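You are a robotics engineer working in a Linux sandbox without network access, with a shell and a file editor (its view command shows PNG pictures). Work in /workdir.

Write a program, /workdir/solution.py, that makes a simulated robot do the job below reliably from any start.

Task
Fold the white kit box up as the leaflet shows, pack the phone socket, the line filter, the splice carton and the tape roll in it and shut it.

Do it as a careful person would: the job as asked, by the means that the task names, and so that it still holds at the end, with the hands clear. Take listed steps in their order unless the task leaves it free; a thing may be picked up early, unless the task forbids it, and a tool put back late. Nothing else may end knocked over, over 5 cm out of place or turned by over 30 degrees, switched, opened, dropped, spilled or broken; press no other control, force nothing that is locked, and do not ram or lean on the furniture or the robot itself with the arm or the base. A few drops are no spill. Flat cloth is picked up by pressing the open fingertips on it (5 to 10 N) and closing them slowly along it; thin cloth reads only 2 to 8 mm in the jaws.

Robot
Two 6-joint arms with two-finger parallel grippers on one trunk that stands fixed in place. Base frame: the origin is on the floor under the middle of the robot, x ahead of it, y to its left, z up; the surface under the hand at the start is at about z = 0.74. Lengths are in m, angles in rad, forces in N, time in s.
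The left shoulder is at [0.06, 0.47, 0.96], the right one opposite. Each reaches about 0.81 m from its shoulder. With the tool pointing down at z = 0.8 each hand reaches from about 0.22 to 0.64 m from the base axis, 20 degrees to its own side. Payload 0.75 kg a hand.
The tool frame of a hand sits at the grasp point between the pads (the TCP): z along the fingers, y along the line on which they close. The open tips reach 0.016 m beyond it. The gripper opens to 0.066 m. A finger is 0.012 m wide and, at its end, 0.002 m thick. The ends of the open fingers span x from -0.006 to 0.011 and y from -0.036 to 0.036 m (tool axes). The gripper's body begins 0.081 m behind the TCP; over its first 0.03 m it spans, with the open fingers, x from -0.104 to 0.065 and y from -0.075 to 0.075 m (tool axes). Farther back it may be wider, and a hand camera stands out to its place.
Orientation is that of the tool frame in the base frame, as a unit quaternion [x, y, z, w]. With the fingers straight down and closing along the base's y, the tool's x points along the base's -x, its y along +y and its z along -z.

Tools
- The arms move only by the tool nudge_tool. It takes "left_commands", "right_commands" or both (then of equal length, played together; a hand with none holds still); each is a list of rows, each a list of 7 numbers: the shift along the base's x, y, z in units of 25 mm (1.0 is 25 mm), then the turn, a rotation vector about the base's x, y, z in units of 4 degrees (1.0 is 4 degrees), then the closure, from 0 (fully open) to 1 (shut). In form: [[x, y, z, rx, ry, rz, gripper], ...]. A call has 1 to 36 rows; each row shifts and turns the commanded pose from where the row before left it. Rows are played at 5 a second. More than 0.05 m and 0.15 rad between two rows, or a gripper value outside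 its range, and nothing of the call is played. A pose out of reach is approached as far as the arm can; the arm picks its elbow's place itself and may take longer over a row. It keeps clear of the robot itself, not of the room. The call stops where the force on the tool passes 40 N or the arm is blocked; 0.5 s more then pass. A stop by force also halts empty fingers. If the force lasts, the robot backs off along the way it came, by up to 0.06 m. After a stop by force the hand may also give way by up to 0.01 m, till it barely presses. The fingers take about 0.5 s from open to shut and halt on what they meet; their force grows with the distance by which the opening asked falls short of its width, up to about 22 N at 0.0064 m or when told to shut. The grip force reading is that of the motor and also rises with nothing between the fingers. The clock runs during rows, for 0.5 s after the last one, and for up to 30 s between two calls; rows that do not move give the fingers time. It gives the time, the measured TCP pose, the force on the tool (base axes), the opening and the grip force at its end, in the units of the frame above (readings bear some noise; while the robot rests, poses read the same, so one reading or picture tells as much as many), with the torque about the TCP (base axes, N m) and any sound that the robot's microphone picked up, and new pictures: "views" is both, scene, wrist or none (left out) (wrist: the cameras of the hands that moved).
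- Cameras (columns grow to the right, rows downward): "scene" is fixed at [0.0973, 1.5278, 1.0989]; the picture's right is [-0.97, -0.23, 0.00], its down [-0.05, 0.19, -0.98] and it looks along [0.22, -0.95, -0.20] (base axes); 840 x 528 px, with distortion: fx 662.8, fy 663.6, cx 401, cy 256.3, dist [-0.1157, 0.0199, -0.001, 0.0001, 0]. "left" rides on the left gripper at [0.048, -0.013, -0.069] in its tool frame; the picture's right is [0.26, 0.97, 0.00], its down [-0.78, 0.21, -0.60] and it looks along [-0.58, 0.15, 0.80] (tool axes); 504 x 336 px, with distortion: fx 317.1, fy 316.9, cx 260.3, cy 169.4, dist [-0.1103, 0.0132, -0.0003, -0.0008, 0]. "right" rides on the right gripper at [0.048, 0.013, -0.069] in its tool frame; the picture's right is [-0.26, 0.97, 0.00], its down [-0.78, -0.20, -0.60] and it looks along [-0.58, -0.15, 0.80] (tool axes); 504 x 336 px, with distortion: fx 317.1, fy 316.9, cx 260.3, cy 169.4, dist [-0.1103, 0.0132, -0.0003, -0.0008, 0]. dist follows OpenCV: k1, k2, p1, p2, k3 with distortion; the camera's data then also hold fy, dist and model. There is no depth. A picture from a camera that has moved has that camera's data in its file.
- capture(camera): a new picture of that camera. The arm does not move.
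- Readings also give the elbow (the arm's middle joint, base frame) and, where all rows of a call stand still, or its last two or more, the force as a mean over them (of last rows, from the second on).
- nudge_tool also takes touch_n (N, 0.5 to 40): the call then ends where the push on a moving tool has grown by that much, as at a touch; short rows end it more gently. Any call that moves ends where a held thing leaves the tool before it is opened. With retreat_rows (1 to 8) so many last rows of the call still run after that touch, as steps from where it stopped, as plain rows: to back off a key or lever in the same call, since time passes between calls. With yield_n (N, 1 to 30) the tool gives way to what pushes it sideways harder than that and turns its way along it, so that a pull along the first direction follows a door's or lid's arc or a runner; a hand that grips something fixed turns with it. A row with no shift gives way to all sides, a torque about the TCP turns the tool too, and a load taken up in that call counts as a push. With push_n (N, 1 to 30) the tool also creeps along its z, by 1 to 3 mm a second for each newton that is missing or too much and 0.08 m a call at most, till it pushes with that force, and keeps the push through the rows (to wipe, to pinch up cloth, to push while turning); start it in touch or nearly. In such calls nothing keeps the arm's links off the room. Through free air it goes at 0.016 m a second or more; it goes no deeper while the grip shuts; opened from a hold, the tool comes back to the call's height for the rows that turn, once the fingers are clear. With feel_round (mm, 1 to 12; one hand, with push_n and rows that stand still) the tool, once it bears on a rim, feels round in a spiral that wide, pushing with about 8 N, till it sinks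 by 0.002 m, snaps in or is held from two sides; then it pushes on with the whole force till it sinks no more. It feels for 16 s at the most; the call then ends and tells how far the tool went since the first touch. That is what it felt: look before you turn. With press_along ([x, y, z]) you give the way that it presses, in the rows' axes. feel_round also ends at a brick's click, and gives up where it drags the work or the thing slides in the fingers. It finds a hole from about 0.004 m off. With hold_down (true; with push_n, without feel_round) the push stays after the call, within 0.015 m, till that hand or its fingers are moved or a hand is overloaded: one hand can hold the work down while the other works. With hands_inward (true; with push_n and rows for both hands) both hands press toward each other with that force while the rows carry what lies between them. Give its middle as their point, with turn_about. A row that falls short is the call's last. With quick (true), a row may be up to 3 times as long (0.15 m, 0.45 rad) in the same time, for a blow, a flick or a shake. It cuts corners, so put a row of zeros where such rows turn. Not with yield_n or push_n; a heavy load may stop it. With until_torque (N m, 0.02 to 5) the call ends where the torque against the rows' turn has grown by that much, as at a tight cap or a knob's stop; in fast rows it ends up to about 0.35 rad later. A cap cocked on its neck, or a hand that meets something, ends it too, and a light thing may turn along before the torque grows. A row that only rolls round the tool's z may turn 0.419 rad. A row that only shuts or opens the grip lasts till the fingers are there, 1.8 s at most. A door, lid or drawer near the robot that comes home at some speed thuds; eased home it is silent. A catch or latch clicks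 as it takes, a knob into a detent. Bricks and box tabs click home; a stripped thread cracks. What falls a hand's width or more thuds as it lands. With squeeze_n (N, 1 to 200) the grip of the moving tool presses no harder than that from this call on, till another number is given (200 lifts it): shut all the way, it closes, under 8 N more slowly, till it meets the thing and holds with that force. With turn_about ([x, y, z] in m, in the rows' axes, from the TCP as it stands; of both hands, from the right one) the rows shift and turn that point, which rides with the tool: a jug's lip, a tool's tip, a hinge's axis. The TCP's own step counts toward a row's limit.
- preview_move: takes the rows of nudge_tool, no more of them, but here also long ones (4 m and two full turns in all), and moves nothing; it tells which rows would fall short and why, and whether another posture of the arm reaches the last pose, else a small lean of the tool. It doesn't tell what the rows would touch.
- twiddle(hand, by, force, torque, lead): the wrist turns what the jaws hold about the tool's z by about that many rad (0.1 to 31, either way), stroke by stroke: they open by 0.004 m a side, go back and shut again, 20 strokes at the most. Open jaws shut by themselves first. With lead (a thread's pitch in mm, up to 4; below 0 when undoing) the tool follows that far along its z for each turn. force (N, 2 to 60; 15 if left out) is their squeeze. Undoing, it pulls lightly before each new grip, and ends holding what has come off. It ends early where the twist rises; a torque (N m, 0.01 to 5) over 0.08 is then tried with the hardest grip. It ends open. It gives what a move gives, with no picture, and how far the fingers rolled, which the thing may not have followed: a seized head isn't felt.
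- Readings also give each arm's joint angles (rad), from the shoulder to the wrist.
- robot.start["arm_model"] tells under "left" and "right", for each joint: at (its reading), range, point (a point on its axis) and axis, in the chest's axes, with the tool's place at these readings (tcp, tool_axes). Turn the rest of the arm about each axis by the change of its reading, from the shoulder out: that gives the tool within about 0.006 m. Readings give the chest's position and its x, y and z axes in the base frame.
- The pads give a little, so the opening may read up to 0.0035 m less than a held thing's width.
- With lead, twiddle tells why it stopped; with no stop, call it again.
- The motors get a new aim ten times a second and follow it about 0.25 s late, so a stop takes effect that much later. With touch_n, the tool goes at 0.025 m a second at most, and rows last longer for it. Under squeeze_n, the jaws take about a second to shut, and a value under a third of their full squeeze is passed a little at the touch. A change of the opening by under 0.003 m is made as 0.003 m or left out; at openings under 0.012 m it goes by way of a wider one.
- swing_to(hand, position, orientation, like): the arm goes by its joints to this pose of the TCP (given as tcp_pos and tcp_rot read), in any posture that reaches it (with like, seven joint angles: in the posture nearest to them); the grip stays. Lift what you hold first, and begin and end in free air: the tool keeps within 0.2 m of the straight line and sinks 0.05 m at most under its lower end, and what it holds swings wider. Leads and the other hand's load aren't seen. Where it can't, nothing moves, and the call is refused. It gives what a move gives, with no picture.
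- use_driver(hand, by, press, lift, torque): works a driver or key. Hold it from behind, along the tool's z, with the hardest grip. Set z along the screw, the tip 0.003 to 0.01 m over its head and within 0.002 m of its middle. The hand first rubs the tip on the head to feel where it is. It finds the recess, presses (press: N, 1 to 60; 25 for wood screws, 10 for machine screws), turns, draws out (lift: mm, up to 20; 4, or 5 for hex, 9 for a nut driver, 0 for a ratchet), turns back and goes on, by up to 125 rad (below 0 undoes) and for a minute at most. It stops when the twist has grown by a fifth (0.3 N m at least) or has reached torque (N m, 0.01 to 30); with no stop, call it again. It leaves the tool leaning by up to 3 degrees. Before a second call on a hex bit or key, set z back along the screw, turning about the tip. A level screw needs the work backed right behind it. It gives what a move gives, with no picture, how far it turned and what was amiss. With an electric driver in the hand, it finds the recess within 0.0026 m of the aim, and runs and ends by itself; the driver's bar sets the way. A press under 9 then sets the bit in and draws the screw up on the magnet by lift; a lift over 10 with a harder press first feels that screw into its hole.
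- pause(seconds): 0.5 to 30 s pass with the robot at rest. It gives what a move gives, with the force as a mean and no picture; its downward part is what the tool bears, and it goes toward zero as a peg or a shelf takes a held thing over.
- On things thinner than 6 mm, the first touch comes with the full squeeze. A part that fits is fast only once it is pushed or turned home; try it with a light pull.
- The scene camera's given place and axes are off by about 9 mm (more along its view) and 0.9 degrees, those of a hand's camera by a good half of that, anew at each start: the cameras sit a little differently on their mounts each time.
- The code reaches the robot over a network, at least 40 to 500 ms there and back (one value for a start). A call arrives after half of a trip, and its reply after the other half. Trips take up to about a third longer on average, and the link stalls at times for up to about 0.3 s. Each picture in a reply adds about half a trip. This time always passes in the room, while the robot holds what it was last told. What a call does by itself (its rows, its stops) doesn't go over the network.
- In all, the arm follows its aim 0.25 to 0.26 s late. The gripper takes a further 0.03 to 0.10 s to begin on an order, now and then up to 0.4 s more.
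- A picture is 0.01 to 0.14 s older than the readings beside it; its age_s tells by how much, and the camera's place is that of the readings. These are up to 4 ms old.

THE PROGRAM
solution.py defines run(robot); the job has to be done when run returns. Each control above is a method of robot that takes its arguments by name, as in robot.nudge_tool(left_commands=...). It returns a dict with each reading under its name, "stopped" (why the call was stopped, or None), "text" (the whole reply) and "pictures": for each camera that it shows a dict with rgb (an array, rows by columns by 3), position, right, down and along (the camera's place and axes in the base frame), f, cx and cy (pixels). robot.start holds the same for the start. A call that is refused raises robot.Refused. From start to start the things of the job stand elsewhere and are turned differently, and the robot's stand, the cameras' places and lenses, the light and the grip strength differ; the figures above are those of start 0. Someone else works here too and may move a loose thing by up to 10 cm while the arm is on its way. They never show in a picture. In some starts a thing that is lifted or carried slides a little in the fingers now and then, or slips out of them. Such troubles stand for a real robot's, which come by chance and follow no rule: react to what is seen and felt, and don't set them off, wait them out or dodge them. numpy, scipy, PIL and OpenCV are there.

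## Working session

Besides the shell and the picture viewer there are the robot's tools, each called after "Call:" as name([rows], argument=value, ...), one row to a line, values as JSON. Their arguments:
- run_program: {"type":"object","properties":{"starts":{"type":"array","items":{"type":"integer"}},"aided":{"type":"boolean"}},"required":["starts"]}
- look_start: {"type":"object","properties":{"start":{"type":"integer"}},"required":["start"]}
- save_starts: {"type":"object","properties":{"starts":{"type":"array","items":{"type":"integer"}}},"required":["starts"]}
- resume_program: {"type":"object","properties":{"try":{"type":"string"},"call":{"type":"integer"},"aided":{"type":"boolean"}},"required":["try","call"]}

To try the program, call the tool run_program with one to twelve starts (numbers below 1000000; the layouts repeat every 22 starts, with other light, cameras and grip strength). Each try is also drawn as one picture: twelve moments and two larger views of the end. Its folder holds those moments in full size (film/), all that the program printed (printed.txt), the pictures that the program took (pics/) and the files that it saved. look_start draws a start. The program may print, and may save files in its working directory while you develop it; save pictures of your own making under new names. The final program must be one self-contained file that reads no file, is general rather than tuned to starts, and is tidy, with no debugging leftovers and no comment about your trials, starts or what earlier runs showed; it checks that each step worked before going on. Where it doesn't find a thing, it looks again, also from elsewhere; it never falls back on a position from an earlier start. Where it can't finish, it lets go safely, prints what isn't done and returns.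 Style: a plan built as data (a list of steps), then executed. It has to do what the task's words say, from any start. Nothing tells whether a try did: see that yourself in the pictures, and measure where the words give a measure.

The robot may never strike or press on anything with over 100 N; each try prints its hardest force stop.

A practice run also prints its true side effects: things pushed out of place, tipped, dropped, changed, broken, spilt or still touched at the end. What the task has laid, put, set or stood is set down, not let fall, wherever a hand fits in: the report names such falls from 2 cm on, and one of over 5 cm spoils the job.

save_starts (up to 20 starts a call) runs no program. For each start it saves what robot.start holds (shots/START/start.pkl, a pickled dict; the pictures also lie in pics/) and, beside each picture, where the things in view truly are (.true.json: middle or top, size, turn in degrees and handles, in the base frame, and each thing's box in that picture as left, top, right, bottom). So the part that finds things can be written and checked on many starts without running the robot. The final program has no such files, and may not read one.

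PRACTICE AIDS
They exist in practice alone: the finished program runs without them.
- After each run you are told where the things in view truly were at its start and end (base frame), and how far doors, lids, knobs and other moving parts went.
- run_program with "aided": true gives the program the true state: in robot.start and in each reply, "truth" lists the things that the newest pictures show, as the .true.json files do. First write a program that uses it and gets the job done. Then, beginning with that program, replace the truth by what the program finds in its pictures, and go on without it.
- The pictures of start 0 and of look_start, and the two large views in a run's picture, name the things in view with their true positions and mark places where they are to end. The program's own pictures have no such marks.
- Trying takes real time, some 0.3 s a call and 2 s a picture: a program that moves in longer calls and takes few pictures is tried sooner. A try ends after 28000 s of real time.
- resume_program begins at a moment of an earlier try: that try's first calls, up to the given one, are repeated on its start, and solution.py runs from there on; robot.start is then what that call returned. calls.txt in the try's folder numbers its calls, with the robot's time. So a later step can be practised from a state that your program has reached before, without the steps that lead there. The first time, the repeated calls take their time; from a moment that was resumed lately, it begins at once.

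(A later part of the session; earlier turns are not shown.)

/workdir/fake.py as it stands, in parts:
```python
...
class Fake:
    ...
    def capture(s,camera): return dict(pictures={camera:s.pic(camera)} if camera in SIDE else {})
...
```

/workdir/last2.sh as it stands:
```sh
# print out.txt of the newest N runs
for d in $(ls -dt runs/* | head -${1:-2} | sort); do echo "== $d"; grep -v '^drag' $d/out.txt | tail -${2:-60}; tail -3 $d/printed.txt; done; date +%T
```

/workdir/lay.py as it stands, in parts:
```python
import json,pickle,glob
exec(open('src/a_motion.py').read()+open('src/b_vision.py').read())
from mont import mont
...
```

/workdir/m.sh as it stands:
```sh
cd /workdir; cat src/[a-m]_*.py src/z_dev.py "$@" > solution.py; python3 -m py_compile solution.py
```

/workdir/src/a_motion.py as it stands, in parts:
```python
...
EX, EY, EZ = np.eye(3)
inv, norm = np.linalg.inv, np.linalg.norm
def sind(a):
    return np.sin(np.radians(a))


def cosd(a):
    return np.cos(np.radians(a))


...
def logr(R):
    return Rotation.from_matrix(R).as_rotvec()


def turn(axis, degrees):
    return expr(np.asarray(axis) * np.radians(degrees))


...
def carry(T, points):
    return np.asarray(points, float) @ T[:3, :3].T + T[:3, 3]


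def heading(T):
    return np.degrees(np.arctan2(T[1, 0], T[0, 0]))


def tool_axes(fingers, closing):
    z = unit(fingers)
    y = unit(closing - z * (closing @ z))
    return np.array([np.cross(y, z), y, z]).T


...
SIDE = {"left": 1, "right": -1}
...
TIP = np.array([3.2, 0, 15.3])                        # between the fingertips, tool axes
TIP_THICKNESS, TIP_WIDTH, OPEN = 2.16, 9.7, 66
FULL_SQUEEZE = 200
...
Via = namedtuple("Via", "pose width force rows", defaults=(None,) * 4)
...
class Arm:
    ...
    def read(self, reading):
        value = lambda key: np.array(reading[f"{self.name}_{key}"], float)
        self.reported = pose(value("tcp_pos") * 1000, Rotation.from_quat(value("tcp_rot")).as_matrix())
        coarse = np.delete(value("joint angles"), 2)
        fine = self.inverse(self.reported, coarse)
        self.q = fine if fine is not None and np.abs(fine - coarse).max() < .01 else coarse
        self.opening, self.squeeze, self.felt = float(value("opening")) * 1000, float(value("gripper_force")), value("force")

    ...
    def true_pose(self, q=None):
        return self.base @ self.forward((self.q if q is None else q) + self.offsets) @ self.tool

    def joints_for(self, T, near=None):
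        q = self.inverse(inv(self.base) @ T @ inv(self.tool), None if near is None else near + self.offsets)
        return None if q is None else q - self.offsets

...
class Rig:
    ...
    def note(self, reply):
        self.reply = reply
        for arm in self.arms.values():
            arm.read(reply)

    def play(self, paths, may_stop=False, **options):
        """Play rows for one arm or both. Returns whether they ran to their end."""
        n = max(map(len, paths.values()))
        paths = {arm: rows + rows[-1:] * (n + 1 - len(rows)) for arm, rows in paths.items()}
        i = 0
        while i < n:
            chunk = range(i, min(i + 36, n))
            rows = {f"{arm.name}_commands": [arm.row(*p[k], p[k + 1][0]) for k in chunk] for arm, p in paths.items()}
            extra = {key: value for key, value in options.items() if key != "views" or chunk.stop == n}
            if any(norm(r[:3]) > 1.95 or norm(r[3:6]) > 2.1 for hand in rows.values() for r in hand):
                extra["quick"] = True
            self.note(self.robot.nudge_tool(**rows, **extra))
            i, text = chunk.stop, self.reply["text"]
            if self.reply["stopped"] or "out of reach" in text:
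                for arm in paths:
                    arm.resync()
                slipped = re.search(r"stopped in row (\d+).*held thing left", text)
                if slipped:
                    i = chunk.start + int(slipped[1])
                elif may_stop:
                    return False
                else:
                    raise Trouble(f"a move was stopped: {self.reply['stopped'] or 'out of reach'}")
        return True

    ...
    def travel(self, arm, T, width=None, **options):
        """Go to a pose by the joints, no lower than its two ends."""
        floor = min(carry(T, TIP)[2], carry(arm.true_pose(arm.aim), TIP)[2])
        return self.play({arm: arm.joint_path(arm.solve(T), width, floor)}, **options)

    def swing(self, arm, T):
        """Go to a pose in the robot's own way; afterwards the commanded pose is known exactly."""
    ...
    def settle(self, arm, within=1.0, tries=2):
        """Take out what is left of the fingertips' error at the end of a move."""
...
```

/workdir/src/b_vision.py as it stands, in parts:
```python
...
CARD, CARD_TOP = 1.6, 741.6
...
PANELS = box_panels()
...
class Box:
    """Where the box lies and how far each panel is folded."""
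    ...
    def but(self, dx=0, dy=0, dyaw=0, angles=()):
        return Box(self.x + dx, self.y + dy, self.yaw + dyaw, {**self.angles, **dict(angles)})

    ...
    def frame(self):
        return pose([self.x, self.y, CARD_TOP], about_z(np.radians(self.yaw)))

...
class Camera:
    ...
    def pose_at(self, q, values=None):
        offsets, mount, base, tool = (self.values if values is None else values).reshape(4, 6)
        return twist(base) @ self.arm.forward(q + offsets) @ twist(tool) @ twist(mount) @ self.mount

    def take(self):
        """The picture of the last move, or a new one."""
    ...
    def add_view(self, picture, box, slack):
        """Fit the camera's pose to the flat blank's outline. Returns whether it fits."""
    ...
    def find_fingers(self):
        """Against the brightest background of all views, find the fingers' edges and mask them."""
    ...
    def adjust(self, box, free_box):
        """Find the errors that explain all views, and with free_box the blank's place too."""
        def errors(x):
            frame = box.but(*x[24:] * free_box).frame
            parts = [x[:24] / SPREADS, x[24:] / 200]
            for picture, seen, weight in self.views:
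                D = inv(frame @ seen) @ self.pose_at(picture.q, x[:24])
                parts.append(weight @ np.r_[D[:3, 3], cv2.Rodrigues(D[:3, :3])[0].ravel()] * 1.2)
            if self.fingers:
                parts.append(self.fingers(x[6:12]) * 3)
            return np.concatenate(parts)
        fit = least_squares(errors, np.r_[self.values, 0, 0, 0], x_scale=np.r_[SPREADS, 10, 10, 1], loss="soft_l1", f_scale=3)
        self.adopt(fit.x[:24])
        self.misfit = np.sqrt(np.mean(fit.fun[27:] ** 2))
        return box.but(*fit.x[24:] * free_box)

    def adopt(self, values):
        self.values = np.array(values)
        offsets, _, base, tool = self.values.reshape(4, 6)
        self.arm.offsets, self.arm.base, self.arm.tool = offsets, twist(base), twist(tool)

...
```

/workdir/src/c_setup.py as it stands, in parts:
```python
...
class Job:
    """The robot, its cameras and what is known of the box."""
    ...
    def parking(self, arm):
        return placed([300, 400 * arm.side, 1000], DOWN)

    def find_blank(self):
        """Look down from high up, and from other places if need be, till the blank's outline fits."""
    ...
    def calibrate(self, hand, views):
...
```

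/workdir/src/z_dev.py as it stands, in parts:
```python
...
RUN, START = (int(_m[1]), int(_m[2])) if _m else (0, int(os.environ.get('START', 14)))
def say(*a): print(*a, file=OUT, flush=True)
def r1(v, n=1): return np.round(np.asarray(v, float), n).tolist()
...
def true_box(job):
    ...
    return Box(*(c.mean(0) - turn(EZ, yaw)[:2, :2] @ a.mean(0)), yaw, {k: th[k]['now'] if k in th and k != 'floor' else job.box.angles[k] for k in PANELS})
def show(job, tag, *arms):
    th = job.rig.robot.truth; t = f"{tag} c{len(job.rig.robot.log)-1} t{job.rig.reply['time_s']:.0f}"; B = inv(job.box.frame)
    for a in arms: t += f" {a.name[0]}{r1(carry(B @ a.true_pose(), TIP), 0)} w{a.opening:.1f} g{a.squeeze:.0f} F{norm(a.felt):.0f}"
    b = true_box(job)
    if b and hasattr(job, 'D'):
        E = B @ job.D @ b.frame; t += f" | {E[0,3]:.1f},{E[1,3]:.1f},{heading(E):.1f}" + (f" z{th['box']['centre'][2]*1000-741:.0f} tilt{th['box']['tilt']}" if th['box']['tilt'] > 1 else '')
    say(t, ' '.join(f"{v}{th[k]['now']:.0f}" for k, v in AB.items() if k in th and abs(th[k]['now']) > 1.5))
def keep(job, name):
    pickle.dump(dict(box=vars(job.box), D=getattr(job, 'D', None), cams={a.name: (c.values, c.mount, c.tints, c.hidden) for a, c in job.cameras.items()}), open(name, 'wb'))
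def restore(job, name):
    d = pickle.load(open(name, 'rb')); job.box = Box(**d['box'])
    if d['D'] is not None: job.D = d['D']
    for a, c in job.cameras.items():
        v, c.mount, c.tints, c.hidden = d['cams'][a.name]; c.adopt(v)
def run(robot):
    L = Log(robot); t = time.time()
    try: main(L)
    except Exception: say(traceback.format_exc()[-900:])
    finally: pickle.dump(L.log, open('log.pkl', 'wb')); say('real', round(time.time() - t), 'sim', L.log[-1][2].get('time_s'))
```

Call:
run_program(starts=[14,4,9,3], aided=true)

```text
start 14: the program ran to its end; ended at 106 s after 26 calls; force stops 0; side effects: none; picture: runs/032_start14/film.png
truly, at the start (base frame, m): white kit box middle [0.421, 0.092, 0.741], turned 6.0 degrees; phone socket middle [0.322, -0.235, 0.752], turned -99.0 degrees; white kit box inside top [0.421, 0.093, 0.742], turned 6.0 degrees; line filter middle [0.441, -0.206, 0.751], turned -88.0 degrees; splice carton middle [0.549, -0.219, 0.752], turned -80.0 degrees; tape roll middle [0.652, -0.23, 0.749], turned -173.0 degrees; white kit box inner wall middle [0.44, -0.084, 0.741], turned to -0.0 degrees (shut 90.0, open 0.0); white kit box left side middle [0.304, 0.079, 0.741], turned to 0.0 degrees (shut 90.0, open 0.0); white kit box wall top middle [0.437, -0.057, 0.741], turned to -0.0 degrees (shut 90.0, open 0.0); white kit box left front ear middle [0.318, -0.041, 0.741], turned to -0.0 degrees (shut 90.0, open 0.0); white kit box front wall middle [0.434, -0.028, 0.741], turned to -0.0 degrees (shut 90.0, open 0.0); white kit box left back ear middle [0.292, 0.199, 0.741], turned to 0.0 degrees (shut 90.0, open 0.0); white kit box back wall middle [0.408, 0.212, 0.741], turned to -0.0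 degrees (shut 90.0, open 0.0); white kit box right front ear middle [0.55, -0.017, 0.741], turned to -0.0 degrees (shut 90.0, open 0.0); white kit box left lid wing middle [0.287, 0.32, 0.741], turned to 0.0 degrees (shut 90.0, open 0.0); white kit box right side middle [0.537, 0.104, 0.741], turned to 0.0 degrees (shut 90.0, open 0.0)
truly, at the end (base frame, m): white kit box middle [0.421, 0.092, 0.741], turned 6.0 degrees; phone socket middle [0.322, -0.235, 0.752], turned -99.0 degrees; white kit box inside top [0.421, 0.093, 0.742], turned 6.0 degrees; line filter middle [0.441, -0.206, 0.751], turned -88.0 degrees; splice carton middle [0.549, -0.219, 0.752], turned -80.0 degrees; tape roll middle [0.652, -0.23, 0.749], turned -173.0 degrees; white kit box left lid wing middle [0.287, 0.32, 0.741], turned to 0.0 degrees (shut 90.0, open 0.0); white kit box lid flap middle [0.383, 0.44, 0.741], turned to 0.0 degrees (shut 90.0, open 0.0); white kit box lid middle [0.395, 0.328, 0.741], turned to 0.0 degrees (shut 90.0, open 0.0); white kit box left back ear middle [0.292, 0.199, 0.741], turned to 0.0 degrees (shut 90.0, open 0.0); white kit box right lid wing middle [0.503, 0.343, 0.741], turned to 0.0 degrees (shut 90.0, open 0.0); white kit box back wall middle [0.408, 0.212, 0.741], turned to -0.0 degrees (shut 90.0, open 0.0); white kit box right back ear middle [0.524, 0.223, 0.741], turned to 0.0 degrees (shut 90.0, open 0.0); white kit box left side middle [0.304, 0.079, 0.741], turned to 0.0 degrees (shut 90.0, open 0.0); white kit box inner wall middle [0.44, -0.084, 0.741], turned to -0.0 degrees (shut 90.0, open 0.0); white kit box left front ear middle [0.318, -0.041, 0.741], turned to -0.0 degrees (shut 90.0, open 0.0)
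truly, parts that move: white kit box inner wall turns from 90 (shut) to 0 (open) degrees: -0 at the start, -0 to -0 on the way, -0 at the end; white kit box left side turns from 90 (shut) to 0 (open) degrees: 0 at the start, 0 to 0 on the way, 0 at the end; white kit box wall top turns from 90 (shut) to 0 (open) degrees: -0 at the start, -0 to -0 on the way, -0 at the end; white kit box left front ear turns from 90 (shut) to 0 (open) degrees: -0 at the start, -0 to -0 on the way, -0 at the end; white kit box front wall turns from 90 (shut) to 0 (open) degrees: -0 at the start, -0 to -0 on the way, -0 at the end; white kit box left back ear turns from 90 (shut) to 0 (open) degrees: 0 at the start, 0 to 0 on the way, 0 at the end; white kit box back wall turns from 90 (shut) to 0 (open) degrees: -0 at the start, -0 to -0 on the way, -0 at the end; white kit box right front ear turns from 90 (shut) to 0 (open) degrees: -0 at the start, -0 to -0 on the way, -0 at the end

start 4: the program ran to its end; ended at 107 s after 27 calls; force stops 0; side effects: none; picture: runs/032_start4/film.png
truly, at the start (base frame, m): white kit box middle [0.393, 0.123, 0.741], turned 7.0 degrees; phone socket middle [0.303, -0.153, 0.752], turned -78.0 degrees; white kit box inside top [0.393, 0.124, 0.742], turned 7.0 degrees; line filter middle [0.388, -0.164, 0.751], turned 77.0 degrees; splice carton middle [0.464, -0.142, 0.752], turned -90.0 degrees; tape roll middle [0.576, -0.137, 0.749], turned -141.0 degrees; white kit box back wall middle [0.378, 0.243, 0.741], turned to -0.0 degrees (shut 90.0, open 0.0); white kit box right side middle [0.509, 0.138, 0.741], turned to 0.0 degrees (shut 90.0, open 0.0); white kit box left side middle [0.277, 0.108, 0.741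], turned to 0.0 degrees (shut 90.0, open 0.0); white kit box right back ear middle [0.494, 0.257, 0.741], turned to 0.0 degrees (shut 90.0, open 0.0); white kit box left back ear middle [0.262, 0.228, 0.741], turned to 0.0 degrees (shut 90.0, open 0.0); white kit box front wall middle [0.408, 0.003, 0.741], turned to -0.0 degrees (shut 90.0, open 0.0); white kit box wall top middle [0.412, -0.025, 0.741], turned to -0.0 degrees (shut 90.0, open 0.0); white kit box right front ear middle [0.524, 0.017, 0.741], turned to -0.0 degrees (shut 90.0, open 0.0); white kit box left front ear middle [0.292, -0.012, 0.741], turned to -0.0 degrees (shut 90.0, open 0.0); white kit box lid middle [0.363, 0.359, 0.741], turned to 0.0 degrees (shut 90.0, open 0.0)
truly, at the end (base frame, m): white kit box middle [0.393, 0.123, 0.741], turned 7.0 degrees; phone socket middle [0.303, -0.153, 0.752], turned -78.0 degrees; white kit box inside top [0.393, 0.124, 0.742], turned 7.0 degrees; line filter middle [0.388, -0.164, 0.751], turned 77.0 degrees; splice carton middle [0.464, -0.142, 0.752], turned -90.0 degrees; tape roll middle [0.576, -0.137, 0.749], turned -141.0 degrees; white kit box lid middle [0.363, 0.359, 0.741], turned to 0.0 degrees (shut 90.0, open 0.0); white kit box lid flap middle [0.349, 0.471, 0.741], turned to 0.0 degrees (shut 90.0, open 0.0); white kit box left lid wing middle [0.255, 0.349, 0.741], turned to 0.0 degrees (shut 90.0, open 0.0); white kit box right lid wing middle [0.47, 0.376, 0.741], turned to 0.0 degrees (shut 90.0, open 0.0); white kit box back wall middle [0.378, 0.243, 0.741], turned to -0.0 degrees (shut 90.0, open 0.0); white kit box left back ear middle [0.262, 0.228, 0.741], turned to 0.0 degrees (shut 90.0, open 0.0); white kit box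 right back ear middle [0.494, 0.257, 0.741], turned to 0.0 degrees (shut 90.0, open 0.0); white kit box left side middle [0.277, 0.108, 0.741], turned to 0.0 degrees (shut 90.0, open 0.0); white kit box right side middle [0.509, 0.138, 0.741], turned to 0.0 degrees (shut 90.0, open 0.0)
truly, parts that move: white kit box back wall turns from 90 (shut) to 0 (open) degrees: -0 at the start, -0 to -0 on the way, -0 at the end; white kit box right side turns from 90 (shut) to 0 (open) degrees: 0 at the start, 0 to 0 on the way, 0 at the end; white kit box left side turns from 90 (shut) to 0 (open) degrees: 0 at the start, 0 to 0 on the way, 0 at the end; white kit box right back ear turns from 90 (shut) to 0 (open) degrees: 0 at the start, 0 to 0 on the way, 0 at the end; white kit box left back ear turns from 90 (shut) to 0 (open) degrees: 0 at the start, 0 to 0 on the way, 0 at the end; white kit box front wall turns from 90 (shut) to 0 (open) degrees: -0 at the start, -0 to -0 on the way, -0 at the end; white kit box wall top turns from 90 (shut) to 0 (open) degrees: -0 at the start, -0 to -0 on the way, -0 at the end; white kit box right front ear turns from 90 (shut) to 0 (open) degrees: -0 at the start, -0 to -0 on the way, -0 at the end

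start 9: the program ran to its end; ended at 97 s after 26 calls; force stops 0; side effects: none; picture: runs/032_start9/film.png
truly, at the start (base frame, m): white kit box middle [0.454, 0.086, 0.741], turned 3.0 degrees; phone socket middle [0.317, -0.18, 0.752], turned 90.0 degrees; white kit box inside top [0.454, 0.088, 0.742], turned 3.0 degrees; line filter middle [0.4, -0.197, 0.751], turned -24.0 degrees; splice carton middle [0.52, -0.182, 0.752], turned -10.0 degrees; tape roll middle [0.672, -0.186, 0.749], turned -132.0 degrees; white kit box left side middle [0.338, 0.08, 0.741], turned to 0.0 degrees (shut 90.0, open 0.0); white kit box left back ear middle [0.331, 0.2, 0.741], turned to 0.0 degrees (shut 90.0, open 0.0); white kit box left front ear middle [0.345, -0.041, 0.741], turned to -0.0 degrees (shut 90.0, open 0.0); white kit box back wall middle [0.448, 0.207, 0.741], turned to -0.0 degrees (shut 90.0, open 0.0); white kit box inner wall middle [0.464, -0.09, 0.741], turned to -0.0 degrees (shut 90.0, open 0.0); white kit box front wall middle [0.461, -0.034, 0.741], turned to -0.0 degrees (shut 90.0, open 0.0); white kit box wall top middle [0.463, -0.062, 0.741], turned to -0.0 degrees (shut 90.0, open 0.0); white kit box left lid wing middle [0.333, 0.321, 0.741], turned to 0.0 degrees (shut 90.0, open 0.0); white kit box lid middle [0.441, 0.324, 0.741], turned to 0.0 degrees (shut 90.0, open 0.0); white kit box right side middle [0.571, 0.093, 0.741], turned to 0.0 degrees (shut 90.0, open 0.0)
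truly, at the end (base frame, m): white kit box middle [0.454, 0.086, 0.741], turned 3.0 degrees; phone socket middle [0.317, -0.18, 0.752], turned 90.0 degrees; white kit box inside top [0.454, 0.088, 0.742], turned 3.0 degrees; line filter middle [0.4, -0.197, 0.751], turned -24.0 degrees; splice carton middle [0.52, -0.182, 0.752], turned -10.0 degrees; tape roll middle [0.672, -0.186, 0.749], turned -132.0 degrees; white kit box left lid wing middle [0.333, 0.321, 0.741], turned to 0.0 degrees (shut 90.0, open 0.0); white kit box lid flap middle [0.435, 0.436, 0.741], turned to 0.0 degrees (shut 90.0, open 0.0); white kit box lid middle [0.441, 0.324, 0.741], turned to 0.0 degrees (shut 90.0, open 0.0); white kit box left back ear middle [0.331, 0.2, 0.741], turned to 0.0 degrees (shut 90.0, open 0.0); white kit box back wall middle [0.448, 0.207, 0.741], turned to -0.0 degrees (shut 90.0, open 0.0); white kit box right lid wing middle [0.549, 0.334, 0.741], turned to 0.0 degrees (shut 90.0, open 0.0); white kit box right back ear middle [0.564, 0.213, 0.741], turned to 0.0 degrees (shut 90.0, open 0.0); white kit box left side middle [0.338, 0.08, 0.741], turned to 0.0 degrees (shut 90.0, open 0.0); white kit box inner wall middle [0.464, -0.09, 0.741], turned to -0.0 degrees (shut 90.0, open 0.0)
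truly, parts that move: white kit box left side turns from 90 (shut) to 0 (open) degrees: 0 at the start, 0 to 0 on the way, 0 at the end; white kit box left back ear turns from 90 (shut) to 0 (open) degrees: 0 at the start, 0 to 0 on the way, 0 at the end; white kit box left front ear turns from 90 (shut) to 0 (open) degrees: -0 at the start, -0 to -0 on the way, -0 at the end; white kit box back wall turns from 90 (shut) to 0 (open) degrees: -0 at the start, -0 to -0 on the way, -0 at the end; white kit box inner wall turns from 90 (shut) to 0 (open) degrees: -0 at the start, -0 to -0 on the way, -0 at the end; white kit box front wall turns from 90 (shut) to 0 (open) degrees: -0 at the start, -0 to -0 on the way, -0 at the end; white kit box wall top turns from 90 (shut) to 0 (open) degrees: -0 at the start, -0 to -0 on the way, -0 at the end; white kit box left lid wing turns from 90 (shut) to 0 (open) degrees: 0 at the start, 0 to 0 on the way, 0 at the end

start 3: the program ran to its end; ended at 97 s after 26 calls; force stops 0; side effects: none; picture: runs/032_start3/film.png
truly, at the start (base frame, m): white kit box middle [0.48, 0.017, 0.741], turned 5.0 degrees; phone socket middle [0.362, -0.23, 0.752], turned -29.0 degrees; white kit box inside top [0.48, 0.018, 0.742], turned 5.0 degrees; line filter middle [0.44, -0.242, 0.751], turned -89.0 degrees; splice carton middle [0.613, -0.266, 0.752], turned -68.0 degrees; tape roll middle [0.515, -0.204, 0.751], turned 107.0 degrees; white kit box left side middle [0.364, 0.007, 0.741], turned to -0.0 degrees (shut 90.0, open 0.0); white kit box left back ear middle [0.354, 0.126, 0.741], turned to 0.0 degrees (shut 90.0, open 0.0); white kit box back wall middle [0.47, 0.137, 0.741], turned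 to 0.0 degrees (shut 90.0, open 0.0); white kit box left front ear middle [0.374, -0.114, 0.741], turned to -0.0 degrees (shut 90.0, open 0.0); white kit box left lid wing middle [0.351, 0.248, 0.741], turned to 0.0 degrees (shut 90.0, open 0.0); white kit box inner wall middle [0.496, -0.16, 0.741], turned to 0.0 degrees (shut 90.0, open 0.0); white kit box front wall middle [0.491, -0.104, 0.741], turned to 0.0 degrees (shut 90.0, open 0.0); white kit box wall top middle [0.493, -0.132, 0.741], turned to -0.0 degrees (shut 90.0, open 0.0); white kit box lid middle [0.46, 0.254, 0.741], turned to 0.0 degrees (shut 90.0, open 0.0); white kit box right side middle [0.597, 0.027, 0.741], turned to 0.0 degrees (shut 90.0, open 0.0)
truly, at the end (base frame, m): white kit box middle [0.48, 0.017, 0.741], turned 5.0 degrees; phone socket middle [0.362, -0.23, 0.752], turned -29.0 degrees; white kit box inside top [0.48, 0.018, 0.742], turned 5.0 degrees; line filter middle [0.44, -0.242, 0.751], turned -89.0 degrees; splice carton middle [0.613, -0.266, 0.752], turned -68.0 degrees; tape roll middle [0.515, -0.204, 0.751], turned 107.0 degrees; white kit box lid flap middle [0.45, 0.366, 0.741], turned to 0.0 degrees (shut 90.0, open 0.0); white kit box left lid wing middle [0.351, 0.248, 0.741], turned to 0.0 degrees (shut 90.0, open 0.0); white kit box lid middle [0.46, 0.254, 0.741], turned to 0.0 degrees (shut 90.0, open 0.0); white kit box left front ear middle [0.374, -0.114, 0.741], turned to -0.0 degrees (shut 90.0, open 0.0); white kit box left back ear middle [0.354, 0.126, 0.741], turned to 0.0 degrees (shut 90.0, open 0.0); white kit box inner wall middle [0.496, -0.16, 0.741], turned to 0.0 degrees (shut 90.0, open 0.0); white kit box right lid wing middle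 [0.567, 0.267, 0.741], turned to 0.0 degrees (shut 90.0, open 0.0); white kit box wall top middle [0.493, -0.132, 0.741], turned to -0.0 degrees (shut 90.0, open 0.0); white kit box back wall middle [0.47, 0.137, 0.741], turned to 0.0 degrees (shut 90.0, open 0.0); white kit box front wall middle [0.491, -0.104, 0.741], turned to 0.0 degrees (shut 90.0, open 0.0)
truly, parts that move: white kit box left side turns from 90 (shut) to 0 (open) degrees: -0 at the start, -0 to -0 on the way, -0 at the end; white kit box left back ear turns from 90 (shut) to 0 (open) degrees: 0 at the start, 0 to 0 on the way, 0 at the end; white kit box back wall turns from 90 (shut) to 0 (open) degrees: 0 at the start, 0 to 0 on the way, 0 at the end; white kit box left front ear turns from 90 (shut) to 0 (open) degrees: -0 at the start, -0 to -0 on the way, -0 at the end; white kit box left lid wing turns from 90 (shut) to 0 (open) degrees: 0 at the start, 0 to 0 on the way, 0 at the end; white kit box inner wall turns from 90 (shut) to 0 (open) degrees: 0 at the start, 0 to 0 on the way, 0 at the end; white kit box front wall turns from 90 (shut) to 0 (open) degrees: 0 at the start, 0 to 0 on the way, 0 at the end; white kit box wall top turns from 90 (shut) to 0 (open) degrees: -0 at the start, -0 to -0 on the way, -0 at the end
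```

```bash
cd /workdir && sh last2.sh 4 20
```

```text
== runs/032_start14
found [419.9, 95.0, 7.8]
left 14 misfit 1.49 [1.04, 0.68] [421.3, 85.3, 5.2] t 71.2 
  [[0.2, -1.4, 1.4, 48.3, -32.6, -60.6], [-4.3, 2.8, 2.9, -4.4, -0.6, 1.3], [-0.0, -0.0, 0.1, -0.7, 1.3, -0.1], [0.3, 0.1, 0.4, 0.9, -1.0, 0.0]]
right 8 misfit 1.02 [0.97, 0.62] [421.3, 85.3, 5.2] t 106.0 
  [[-12.8, 3.7, 3.6, 24.3, -15.1, 25.1], [-8.5, -0.2, 6.3, -0.9, -2.3, -3.6], [0.7, -5.4, -0.7, -2.5, -6.5, -8.0], [-0.5, 0.2, 1.7, -1.3, -1.1, 0.0]]
true [420.8, 92.0, 6.2]
real 143 sim 106.0
== runs/032_start3
found [473.7, -1.2, -0.5]
left 14 misfit 8.75 [0.93, 0.59] [489.7, 3.3, 3.7] t 62.6 
  [[0.1, -9.6, -1.5, 74.9, -73.6, 58.8], [4.9, -1.1, 1.1, -5.8, -8.9, 3.2], [0.0, 0.0, -2.7, 0.7, 4.5, -0.1], [0.1, -0.3, -0.2, 0.1, -1.5, -0.0]]
right 8 misfit 1.16 [0.95, 0.61] [489.7, 3.3, 3.7] t 96.5 
  [[-12.4, 16.0, -9.1, -34.1, 9.1, 57.5], [-7.3, 3.3, -2.5, -6.2, 5.3, -6.5], [8.8, -2.7, -2.8, -0.1, -10.6, 0.7], [-0.2, 0.2, -0.1, -1.0, -0.6, 0.0]]
true [480.2, 16.8, 4.9]
real 131 sim 96.5
== runs/032_start4
found [387.4, 129.1, 11.8]
left 14 misfit 2.77 [0.96, 0.62] [375.5, 124.8, 7.6] t 66.5 
  [[0.0, 0.7, 12.0, -8.6, 37.0, -70.0], [-4.3, -0.1, -6.6, 3.5, -3.1, 1.2], [-0.0, -0.0, -4.5, 1.1, -9.3, 0.1], [1.6, -0.1, -1.6, 1.0, -0.9, 0.0]]
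right 7 misfit 1.63 [0.99, 0.63] [375.5, 124.8, 7.6] t 107.0 
  [[5.4, 18.2, -11.4, 14.1, 12.0, 3.4], [-1.4, -6.2, 2.1, -1.9, 0.5, 0.6], [0.0, 5.6, -0.4, 10.2, -13.4, 4.2], [0.2, 1.4, 0.1, -0.4, -1.0, 0.0]]
true [392.9, 123.1, 7.0]
real 144 sim 107.0
== runs/032_start9
found [464.8, 103.1, 8.3]
left 14 misfit 2.37 [1.03, 0.66] [450.1, 84.3, 3.1] t 61.1 
  [[-0.1, -4.7, 5.1, 0.9, 20.5, -95.6], [-0.7, -1.7, 2.7, -0.1, 2.6, 4.4], [0.0, 0.0, -1.8, 3.3, 1.9, 0.0], [0.5, 0.3, 0.3, 0.8, -0.8, 0.0]]
right 6 misfit 0.9 [1.0, 0.63] [450.1, 84.3, 3.1] t 97.1 
  [[-5.7, 5.7, -7.4, 39.4, -25.9, 42.4], [-2.2, 0.4, -1.3, 2.8, -1.9, 4.3], [-8.2, 1.9, 0.9, 4.0, 0.4, -12.3], [-0.4, 0.1, 0.2, -0.3, -1.0, 0.0]]
true [454.4, 86.3, 3.3]
real 129 sim 97.1
10:01:56
```

```bash
cd /workdir && cat > t2.py <<'E'
# offline: refit the calibration views of a run.  python3 t2.py RUNDIR
import sys,pickle,os
src=''.join(open(f'/workdir/src/{f}').read() for f in sorted(os.listdir('/workdir/src')) if f[0]<'n' and f.endswith('.py')); exec(compile(src,'src','exec'))
for d in sys.argv[1:]:
    log=pickle.load(open(d+'/log.pkl','rb'))
    class R: start=log[0][2]
    job=Job(R); cal=pickle.load(open(d+'/cal.pkl','rb')); job.box=Box(**cal['box'])
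    for h in SIDE:
        arm=job.rig.arms[h]; cam=job.cameras[arm]; cam.adopt(cal['cams'][h][0]); ages=[]
        for n,k,r in log[1:]:
            if 'time_s' in r and 'left_tcp_pos' in r: job.rig.note(r)
            if h in r['pictures']:
                job.rig.reply=dict(job.rig.reply,pictures=dict(r['pictures'])); p=cam.take()
                if cam.add_view(p,job.box,18): ages.append(r['pictures'][h].get('age_s',-1))
        cam.find_fingers(); job.box=cam.adjust(job.box,h=='left'); print(d,h,round(cam.misfit,2),np.round([job.box.x,job.box.y,job.box.yaw],1))
        for (p,seen,w),a in zip(cam.views,ages):
            D=inv(job.box.frame@seen)@cam.pose_at(p.q); v=np.r_[D[:3,3],logr(D[:3,:3])]
            if h=='left': print('  ',a,np.round(norm(w@v),1),np.round(v*[1,1,1,1e3,1e3,1e3],1),np.round(p.q,1))
E
python3 t2.py runs/032_start3 runs/032_start4
```

```text
runs/032_start3 left 8.75 [489.4   3.    3.7]
   0.032 20.1 [-0.  -0.4  0.3 -5.4  3.3 -2. ] [ 0.8 -0.   1.6  0.1  1.8  0.6]
   0.042 3.3 [-0.5  0.2 -0.1 -0.4  1.6 -3.5] [ 1.2  0.5  1.4 -0.4  0.6  2.4]
   0.026 2.3 [ 0.1 -0.3  0.   0.5 -0.5 -0.3] [ 1.2  0.8  0.8 -0.2  1.   2. ]
   0.054 7.4 [ 1.2  1.2 -0.3  4.2 -1.7  3.3] [0.5 0.5 1.1 0.3 1.6 1.4]
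   0.045 2.5 [ 1.   0.8  0.2  2.5 -3.9  1.7] [0.3 0.4 1.6 0.7 1.2 1.1]
   0.034 8.0 [ 1.1  0.5  0.1 -1.4 -2.  -0.1] [ 0.4 -0.3  2.4  0.7  0.8  0.6]
   0.025 8.2 [ 0.2 -0.3 -0.9 -0.7 -1.4  4.9] [0.4 0.6 1.1 0.6 1.9 0.6]
   0.026 5.9 [-0.8 -0.1  1.  -3.7 -1.   2.3] [ 1.2  0.9  0.9 -0.4  1.7  0.4]
   0.024 3.3 [-4.5  1.3  0.8  3.9 11.1  3. ] [ 1.   0.5  1.4 -0.8  1.4 -1.2]
   0.041 7.2 [-2.4 -0.  -0.3  0.   4.4 -2.2] [ 0.4 -0.3  2.2 -0.3  1.  -1.4]
   0.052 5.7 [-0.2  0.3 -0.5 -1.1  2.1  0.5] [ 0.3  0.5  1.6 -0.   1.3 -1.4]
   0.048 79.5 [  0.5  -3.6   4.2  12.1 -23.   -3.2] [ 0.8  1.   0.5 -0.1  1.7 -1.5]
   0.029 3.1 [-0.9  0.2 -0.1  0.8  1.7  0.1] [ 0.2  0.1  1.8 -0.   1.  -1.6]
   0.056 6.7 [-0.9  1.3 -0.1  5.6  5.1  1.7] [ 1.1  0.8  0.9 -0.5  0.9 -2.5]
runs/032_start3 right 1.16 [489.4   3.    3.7]
runs/032_start4 left 2.76 [375.5 124.8   7.6]
   0.085 8.0 [-0.1 -3.7 -0.1 -9.1  2.   0.1] [ 0.8 -0.   1.6  0.1  1.8  0.6]
   0.11 8.6 [ 1.3 -2.5 -0.3 -2.6 -3.4 -6.2] [ 1.2  0.7  1.  -0.2  1.4  2.4]
   0.09 3.5 [-0.4 -0.   0.2  0.1  2.2 -5.9] [-0.1  0.   2.4  1.   0.6  1.6]
   0.081 7.5 [-1.5 -0.1 -0.8 -2.5  4.3  6.1] [0.  0.4 1.7 0.5 1.4 1.4]
   0.111 11.0 [  3.2  -0.5  -0.7   2.7 -10.7   3.6] [ 0.2 -0.2  2.   0.7  1.3  1. ]
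   0.081 4.5 [-1.  -1.2 -0.4 -1.7  3.3  4.5] [0.8 0.8 0.6 0.6 1.9 0.8]
   0.096 7.9 [-0.9 -2.1  2.6  0.4  7.3  7.6] [ 1.1  0.4  1.8 -0.5  1.2  0.3]
   0.092 10.6 [-1.2 -0.4 -1.7  3.   2.3 -0.2] [ 1.1  0.4  1.4 -0.7  1.6 -1.2]
   0.093 5.4 [ 2.   1.8  0.6  3.2 -3.6  0.8] [ 1.2  0.6  1.3 -0.7  1.6 -1.3]
   0.106 5.9 [ 1.2  0.4 -1.1 -1.1 -3.  -4.8] [-0.2  0.1  1.8 -0.1  1.8 -1.4]
   0.102 7.5 [0.3 2.7 0.6 3.7 0.1 5.6] [ 0.8  0.8  0.6 -0.2  1.7 -1.5]
   0.082 5.8 [ 0.7 -0.7  0.5 -1.1 -3.4 -1.4] [-0.2  0.   2.   0.   1.2 -2.2]
   0.095 3.2 [-0.7 -0.5  0.7 -1.1  1.7 -0.5] [-0.2 -0.3  2.3  0.2  0.9 -2.2]
   0.08 3.7 [ 1.6  3.   0.5  8.9 -5.5 -0. ] [ 1.1  0.3  1.7 -0.6  0.5 -2.3]
runs/032_start4 right 1.63 [375.5 124.8   7.6]
```

```bash
cd /workdir && python3 - <<'E'
import re
p='src/b_vision.py'; s=open(p).read()
s=s.replace("""        self.misfit = np.sqrt(np.mean(fit.fun[27:] ** 2))
        return box.but(*fit.x[24:] * free_box)
""","""        self.misfits = norm(fit.fun[27:27 + 6 * len(self.views)].reshape(-1, 6), axis=1)
        box = box.but(*fit.x[24:] * free_box)
        if len(self.views) > 5 and self.misfits.max() > max(12, 4 * np.median(self.misfits)):
            del self.views[self.misfits.argmax()]
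            return self.adjust(box, free_box)
        return box
""")
open(p,'w').write(s)
p='src/a_motion.py'; s=open(p).read()
s=s.replace("""        n = max(map(len, paths.values()))
""","""        n = max(map(len, paths.values())) + 2 * ("views" in options)
""")
open(p,'w').write(s)
E
cat > src/d_strokes.py <<'E'


# ---------------------------------------------------------------- creasing

# Where on its crease each panel is worked (box axes), and how far the panel reaches from there.
CREASES = {"left side": ((-91, 10), 51.9), "right side": ((91, 10), 51.9), "inner wall": ((0, -149), 53.1),
           "left lid wing": ((-87.5, 255), 45.1), "right lid wing": ((87.5, 255), 45.1), "lid flap": ((0, 328.7), 44.7),
           "front wall": ((0, -94.5), 56)}
KEPT, ELASTIC = .587, 12.4    # a fold springs back to KEPT * (its largest angle - ELASTIC)


def rest_after(angle):
    return max(0, KEPT * (angle - ELASTIC))


class Crease:
    """Strokes of one hand that fold a panel up from the bench.

    The inner fingertip, the anchor, holds the card down beside the crease. The outer finger takes
    the panel's edge, and the hand rolls about the anchor.
    """
    variant = dict(plant=-2, s0=6, s1=3, stages=(13,))

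    def __init__(self, job, arm, name, top=45):
        self.job, self.rig, self.arm, self.name, self.top = job, job.rig, arm, name, top
        self.length, self.inset = CREASES[name][1], 10
        self.refer()

        def merit(way):
            self.sense, self.pitch = way
            poses = [self.pose(0, 60, 75)] + [self.pose(roll, 60) for roll in np.linspace(0, top, 7)]
            room = arm.room(poses)
            spin = abs(arm.joints_for(poses[0])[5] - arm.q[5]) if room > 0 else 0
            return min(room, .28) - .003 * (abs(self.pitch) + spin) - .005 * (self.pitch > 0)
        self.sense, self.pitch = max(((s, p) for s in (1, -1) for p in (0, -12, 12, -20, 20)), key=merit)
        self.press = np.interp(norm((self.hinge - arm.shoulder)[:2]), [250, 450], [11, 16])

    def refer(self):
        frame = self.job.box.frame
        self.hinge, self.outward = carry(frame, [*CREASES[self.name][0], 0]), frame[:3, :3] @ PANELS[self.name].outward

    def angle(self):
        angles = self.job.box.angles
        return angles[self.name] + angles["wall top"] * (self.name == "inner wall")

    def anchor_point(self, width):
        return TIP - [TIP_WIDTH / 2 * np.sign(self.pitch), self.sense * (width / 2 + TIP_THICKNESS), 0]

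    def pose(self, roll, width, up=0, out=0):
        c, s = cosd(roll), sind(roll)
        R = tool_axes(self.outward * s - EZ * c, self.sense * (self.outward * c + EZ * s)) @ turn(EY, self.pitch)
        anchor = self.hinge - self.outward * (self.inset + TIP_THICKNESS - out) + EZ * (up + .5)
        return pose(anchor - R @ self.anchor_point(width), R)

    def measured_inset(self):
        return (self.hinge - carry(self.arm.true_pose(), self.anchor_point(self.arm.opening))) @ self.outward - TIP_THICKNESS

    def gap(self, inset, angle, roll):
        """The opening at which the outer finger holds the panel at this angle."""
        if angle - roll <= 90:
            return inset * cosd(roll) + self.length * cosd(angle - roll) + CARD / 2 * sind(angle - roll)
        return (inset * sind(angle) + CARD) / sind(angle - roll)

    def move(self, *vias, **options):
        return self.rig.move(self.arm, *vias, **options)

    def approach(self):
        self.refer()
        self.rig.travel(self.arm, self.pose(0, OPEN, 75), OPEN, squeeze_n=FULL_SQUEEZE)

    def seat(self, inset, roll, width, press, out=0):
        self.inset = inset
        self.move(Via(self.pose(roll, width, 4, out), width), Via(), squeeze_n=FULL_SQUEEZE)
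        self.rig.settle(self.arm, 1.2)
        self.move(Via(self.pose(roll, width), rows=1), Via(force=-EZ * press, rows=2))

    def lift(self):
        """Take the panel by its edge and roll it up. Returns the angle at which it will rest."""
        rest, L, v = self.angle(), self.length, self.variant
        flat, reach = rest < 4, self.length * cosd(rest)
        seated = min(OPEN - reach - 3.2, 22)
        width, plant = seated + reach + 3, v['plant'] if flat else 1
        self.seat(seated, plant, width, self.press)
        self.move(Via(self.pose(plant, width - 3), width - 10, rows=2), Via(rows=v.get('wait', 2)), squeeze_n=5 if flat else 3.5)
        if self.arm.squeeze < 2.5:
            self.move(Via(width=width - 14, rows=2))
        self.sh('close')
        inset = np.clip(self.arm.opening - reach, 1, seated + 4)
        self.inset = np.clip(self.measured_inset(), seated - 4, seated + 2)
        angle_at = lambda roll: roll + np.degrees(np.arcsin(np.clip(sind(rest) + inset * sind(roll) / L, 0, 1)))
        rolls = np.r_[-.7, 0, 1, 2.5, 4.5, 7, 10, 13, 16:self.top - 1:3.5, self.top] if flat else np.r_[3, 6:self.top - 1:4, self.top]
        slack = 0
        width_at = lambda roll: self.gap(inset, angle_at(roll), roll) + slack
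        for stage in np.split(rolls, np.searchsorted(rolls, np.array(v['stages'] if flat else ()) + .1)):
            self.move(*[Via(self.pose(roll, width_at(roll)), width_at(roll) - 8, rows=1) for roll in stage],
                      squeeze_n=v['s0'] if flat and stage[-1] < 14 else v['s1'])
            error = self.arm.opening - width_at(stage[-1])
            self.sh(f'roll {stage[-1]} e{error:.1f}')
            slack += error
            if error < -6:
                break
        new_rest = rest_after(angle_at(self.top)) if error > -6 else rest + 1
        roll = .8 * max(new_rest - rest, 1)
        width = width_at(roll)
        self.move(Via(self.pose(roll, width), self.arm.opening - 3, -EZ * 7, 4), Via(self.pose(roll, width, 2), force=EZ * 0, rows=1))
        self.move(Via(self.pose(roll, width + 2, 4), width + 6, rows=1), Via(self.pose(roll, OPEN, 6), OPEN, rows=1), squeeze_n=FULL_SQUEEZE)
        self.sh(f'back {new_rest:.0f}')
        return new_rest

    def pinch(self):
        """Push a panel that stands well up past the upright, pinch it and lean it inward."""
        reach = self.length * cosd(self.angle())
        inset = min(OPEN - reach - 5, 16)
        self.seat(inset, 1, inset + reach + 5, .8 * self.press)
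        self.move(*[Via(self.pose(1, w - 3), w, rows=1) for w in np.r_[inset + reach:inset:-6, inset]], Via())
        self.sh('slide')
        if self.arm.opening > inset + 6:
            self.move(Via(self.pose(2, OPEN, 4), OPEN, EZ * 0, 2))
            return False
        self.inset = np.clip(self.measured_inset(), inset - 5, inset + 2)
        width = .7 * self.inset + 1
        self.move(Via(self.pose(self.top, width), width, -EZ * 10, 9), Via())
        self.sh('finish')
        self.move(Via(self.pose(0, inset + 2), inset + 2, -EZ * 7, 6), Via(self.pose(0, inset + 20), inset + 14, rows=2),
                  Via(self.pose(0, inset + 24, 5), inset + 26, EZ * 0, 1), self.pose(0, inset + 24, 70))
        self.sh('up')
        return True

    def overfold(self, goal=176):
        """With the anchor beyond the panel's reach, draw a standing panel down onto its neighbour."""
        rest, L = self.angle(), self.length
        self.inset = inset = min(L + 4, OPEN - L * max(cosd(rest), 0) - 2)
        self.move(Via(self.pose(8, OPEN, L + 15, 9), OPEN))
        self.seat(inset, 8, OPEN, self.press, 9)
        vias, last = [], OPEN
        for angle in np.linspace(rest, goal, 12):
            roll = np.interp(angle, [rest, 100, 140, 176], [8, 30, 30, 16])
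            width = self.gap(inset, angle, roll)
            vias.append(Via(self.pose(roll, width), (width + last) / 2, rows=1))
            last = width
        self.move(*vias, Via(width=width, rows=2))
        self.sh(f'over {width:.1f}')
        self.move(Via(self.pose(24, 30), width, -EZ * 8, 1), Via(self.pose(24, 48), 40, rows=2), Via(self.pose(12, OPEN), 60, rows=3),
                  Via(None, OPEN, EZ * 0, 1), self.pose(8, OPEN, 8, 9), self.pose(0, OPEN, L + 20, 9))
        self.sh('up')

    def sh(self, tag):
        show(self.job, f'  {tag} d{self.measured_inset():.1f}', self.arm, only=self.name)
E
python3 - <<'E'
p='/workdir/src/z_dev.py'; s=open(p).read()
s=s.replace('def show(job, tag, *arms):','def show(job, tag, *arms, only=None):')
s=s.replace("""for a in arms: t += f" {a.name[0]}{r1(carry(B @ a.true_pose(), TIP), 0)} w""","""for a in arms: t += f" {a.name[0]}{'' if only else str([round(v) for v in carry(B @ a.true_pose(), TIP)]).replace(' ', '')} w""")
s=s.replace("abs(th[k]['now']) > 1.5))","(abs(th[k]['now']) > 1.5 if not only else k == only or only == 'inner wall' and k in ('wall top', 'front wall'))))")
s=s.replace("def keep(job","""def cheat(job):
    b = true_box(job)
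    if b is None: return say('box unseen')
    E = job.D @ b.frame; job.box = Box(E[0, 3], E[1, 3], heading(E), b.angles)
def start(robot, run, park=True):
    job = Job(robot)
    if os.environ.get('FAKE'): job.box = Box(**vars(robot.r.box)); job.D = np.eye(4); job.cameras[job.left].hidden = job.cameras[job.right].hidden = np.zeros((336, 504), np.uint8); job.cameras[job.left].tints = job.cameras[job.right].tints = (.96, .55)
    else: restore(job, f'/workdir/runs/{run:03d}_start{START}/cal.pkl')
    if park:
        job.rig.swing(job.right, job.parking(job.right)); job.rig.swing(job.left, job.parking(job.left)); robot.capture(camera='scene')
    return job
def fresh_cal(robot):
    job = Job(robot); job.find_blank()
    for h, n in (('left', 13), ('right', 8)):
        job.calibrate(h, n); c = job.cameras[job.rig.arms[h]]; say(h, len(c.views), r1(c.misfits, 0))
    b = true_box(job); job.D = job.box.frame @ inv(b.frame); keep(job, 'cal.pkl'); robot.capture(camera='scene'); return job
def keep(job""")
open(p,'w').write(s)
E
cat > src/x2.py <<'E'
V=[dict(plant=-2,s0=6,s1=3,stages=(13,)),dict(plant=-2.5,s0=7,s1=4,stages=(4.5,13,23),wait=6),dict(plant=-1.4,s0=6,s1=4,stages=(4.5,13,23),wait=6)]
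def main(robot):
    job=fresh_cal(robot); k=START
    for name in ('left side','right side','left lid wing','right lid wing','lid flap','inner wall'):
        cheat(job); c=Crease(job,job.left,name); k+=1; c.variant=V[k%3]; say('#',name,k%3,c.sense,c.pitch,round(c.press))
        try:
            c.approach()
            for i in range(2):
                cheat(job); c.refer(); r=c.lift()
                if r>10: break
            c.move(c.pose(0,OPEN,75))
        except Trouble as e: say(e); c.move(pose(EZ*70)@job.left.true_pose())
E
sh m.sh src/x2.py; for s in 14 4; do python3 fake.py $s | grep -v 'roll\|close\|back'; done
```

```text
left 14 [3.0, 2.0, 2.0, 2.0, 1.0, 1.0, 1.0, 1.0, 1.0, 1.0, 2.0, 1.0, 2.0, 1.0]
right 8 [1.0, 1.0, 1.0, 1.0, 1.0, 1.0, 1.0, 1.0]
# left side 0 -1 -12 16
# right side 1 1 -12 16
# left lid wing 2 -1 0 12
# right lid wing 0 1 12 16
# lid flap 1 1 0 13
# inner wall 2 1 0 16
the left hand does not reach [436. -80. 832.]
real 8 sim 210.60000000000014

left 14 [2.0, 1.0, 1.0, 1.0, 1.0, 2.0, 1.0, 1.0, 1.0, 2.0, 2.0, 1.0, 1.0, 1.0]
right 8 [1.0, 0.0, 1.0, 1.0, 1.0, 1.0, 1.0, 1.0]
# left side 2 -1 0 15
# right side 0 1 0 16
# left lid wing 1 -1 0 11
# right lid wing 2 1 12 15
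# lid flap 0 1 0 12
# inner wall 1 -1 -20 16
the left hand does not reach [416. -48. 816.]
ile "/workdir/solution.py", line 940, in run
    try: main(L)
         ~~~~^^^
  File "/workdir/solution.py", line 954, in main
    except Trouble as e: say(e); c.move(pose(EZ*70)@job.left.true_pose())
                                 ~~~~~~^^^^^^^^^^^^^^^^^^^^^^^^^^^^^^^^^^
  File "/workdir/solution.py", line 791, in move
    return self.rig.move(self.arm, *vias, **options)
           ~~~~~~~~~~~~~^^^^^^^^^^^^^^^^^^^^^^^^^^^^
  File "/workdir/solution.py", line 292, in move
    return self.play({arm: arm.path(vias, step, spin)}, **options)
                           ~~~~~~~~^^^^^^^^^^^^^^^^^^
  File "/workdir/solution.py", line 223, in path
    q1 = self.solve(pose(a + (b - a) * (t + dt) - R @ TIP, R), q)
  File "/workdir/solution.py", line 179, in solve
    raise Trouble(f"the {self.name} hand does not reach {np.round(T[:3, 3])}")
Trouble: the left hand does not reach [416. -48. 852.]

real 9 sim 210.60000000000008
```

```bash
cd /workdir && sed -i "s/,'lid flap','inner wall')/,'lid flap')/" src/x2.py && sh m.sh src/x2.py; for s in 9 3 4; do python3 fake.py $s | grep -v 'roll\|close\|back\|^#\|^left\|^right'; done
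```

```text
real 9 sim 213.00000000000023

the left hand does not reach [390.  23. 775.]
the left hand does not reach [594.  33. 832.]
real 8 sim 178.60000000000014

real 9 sim 204.80000000000007
```

```bash
cd /workdir && for s in 6; do python3 fake.py $s | grep -v 'roll\|close\|back\|^left\|^right'; done
```

```text
# left side 1 -1 -12 16
# right side 2 1 -12 16
# left lid wing 0 -1 0 11
# right lid wing 1 1 12 15
# lid flap 2 1 0 12
real 9 sim 205.20000000000016
```

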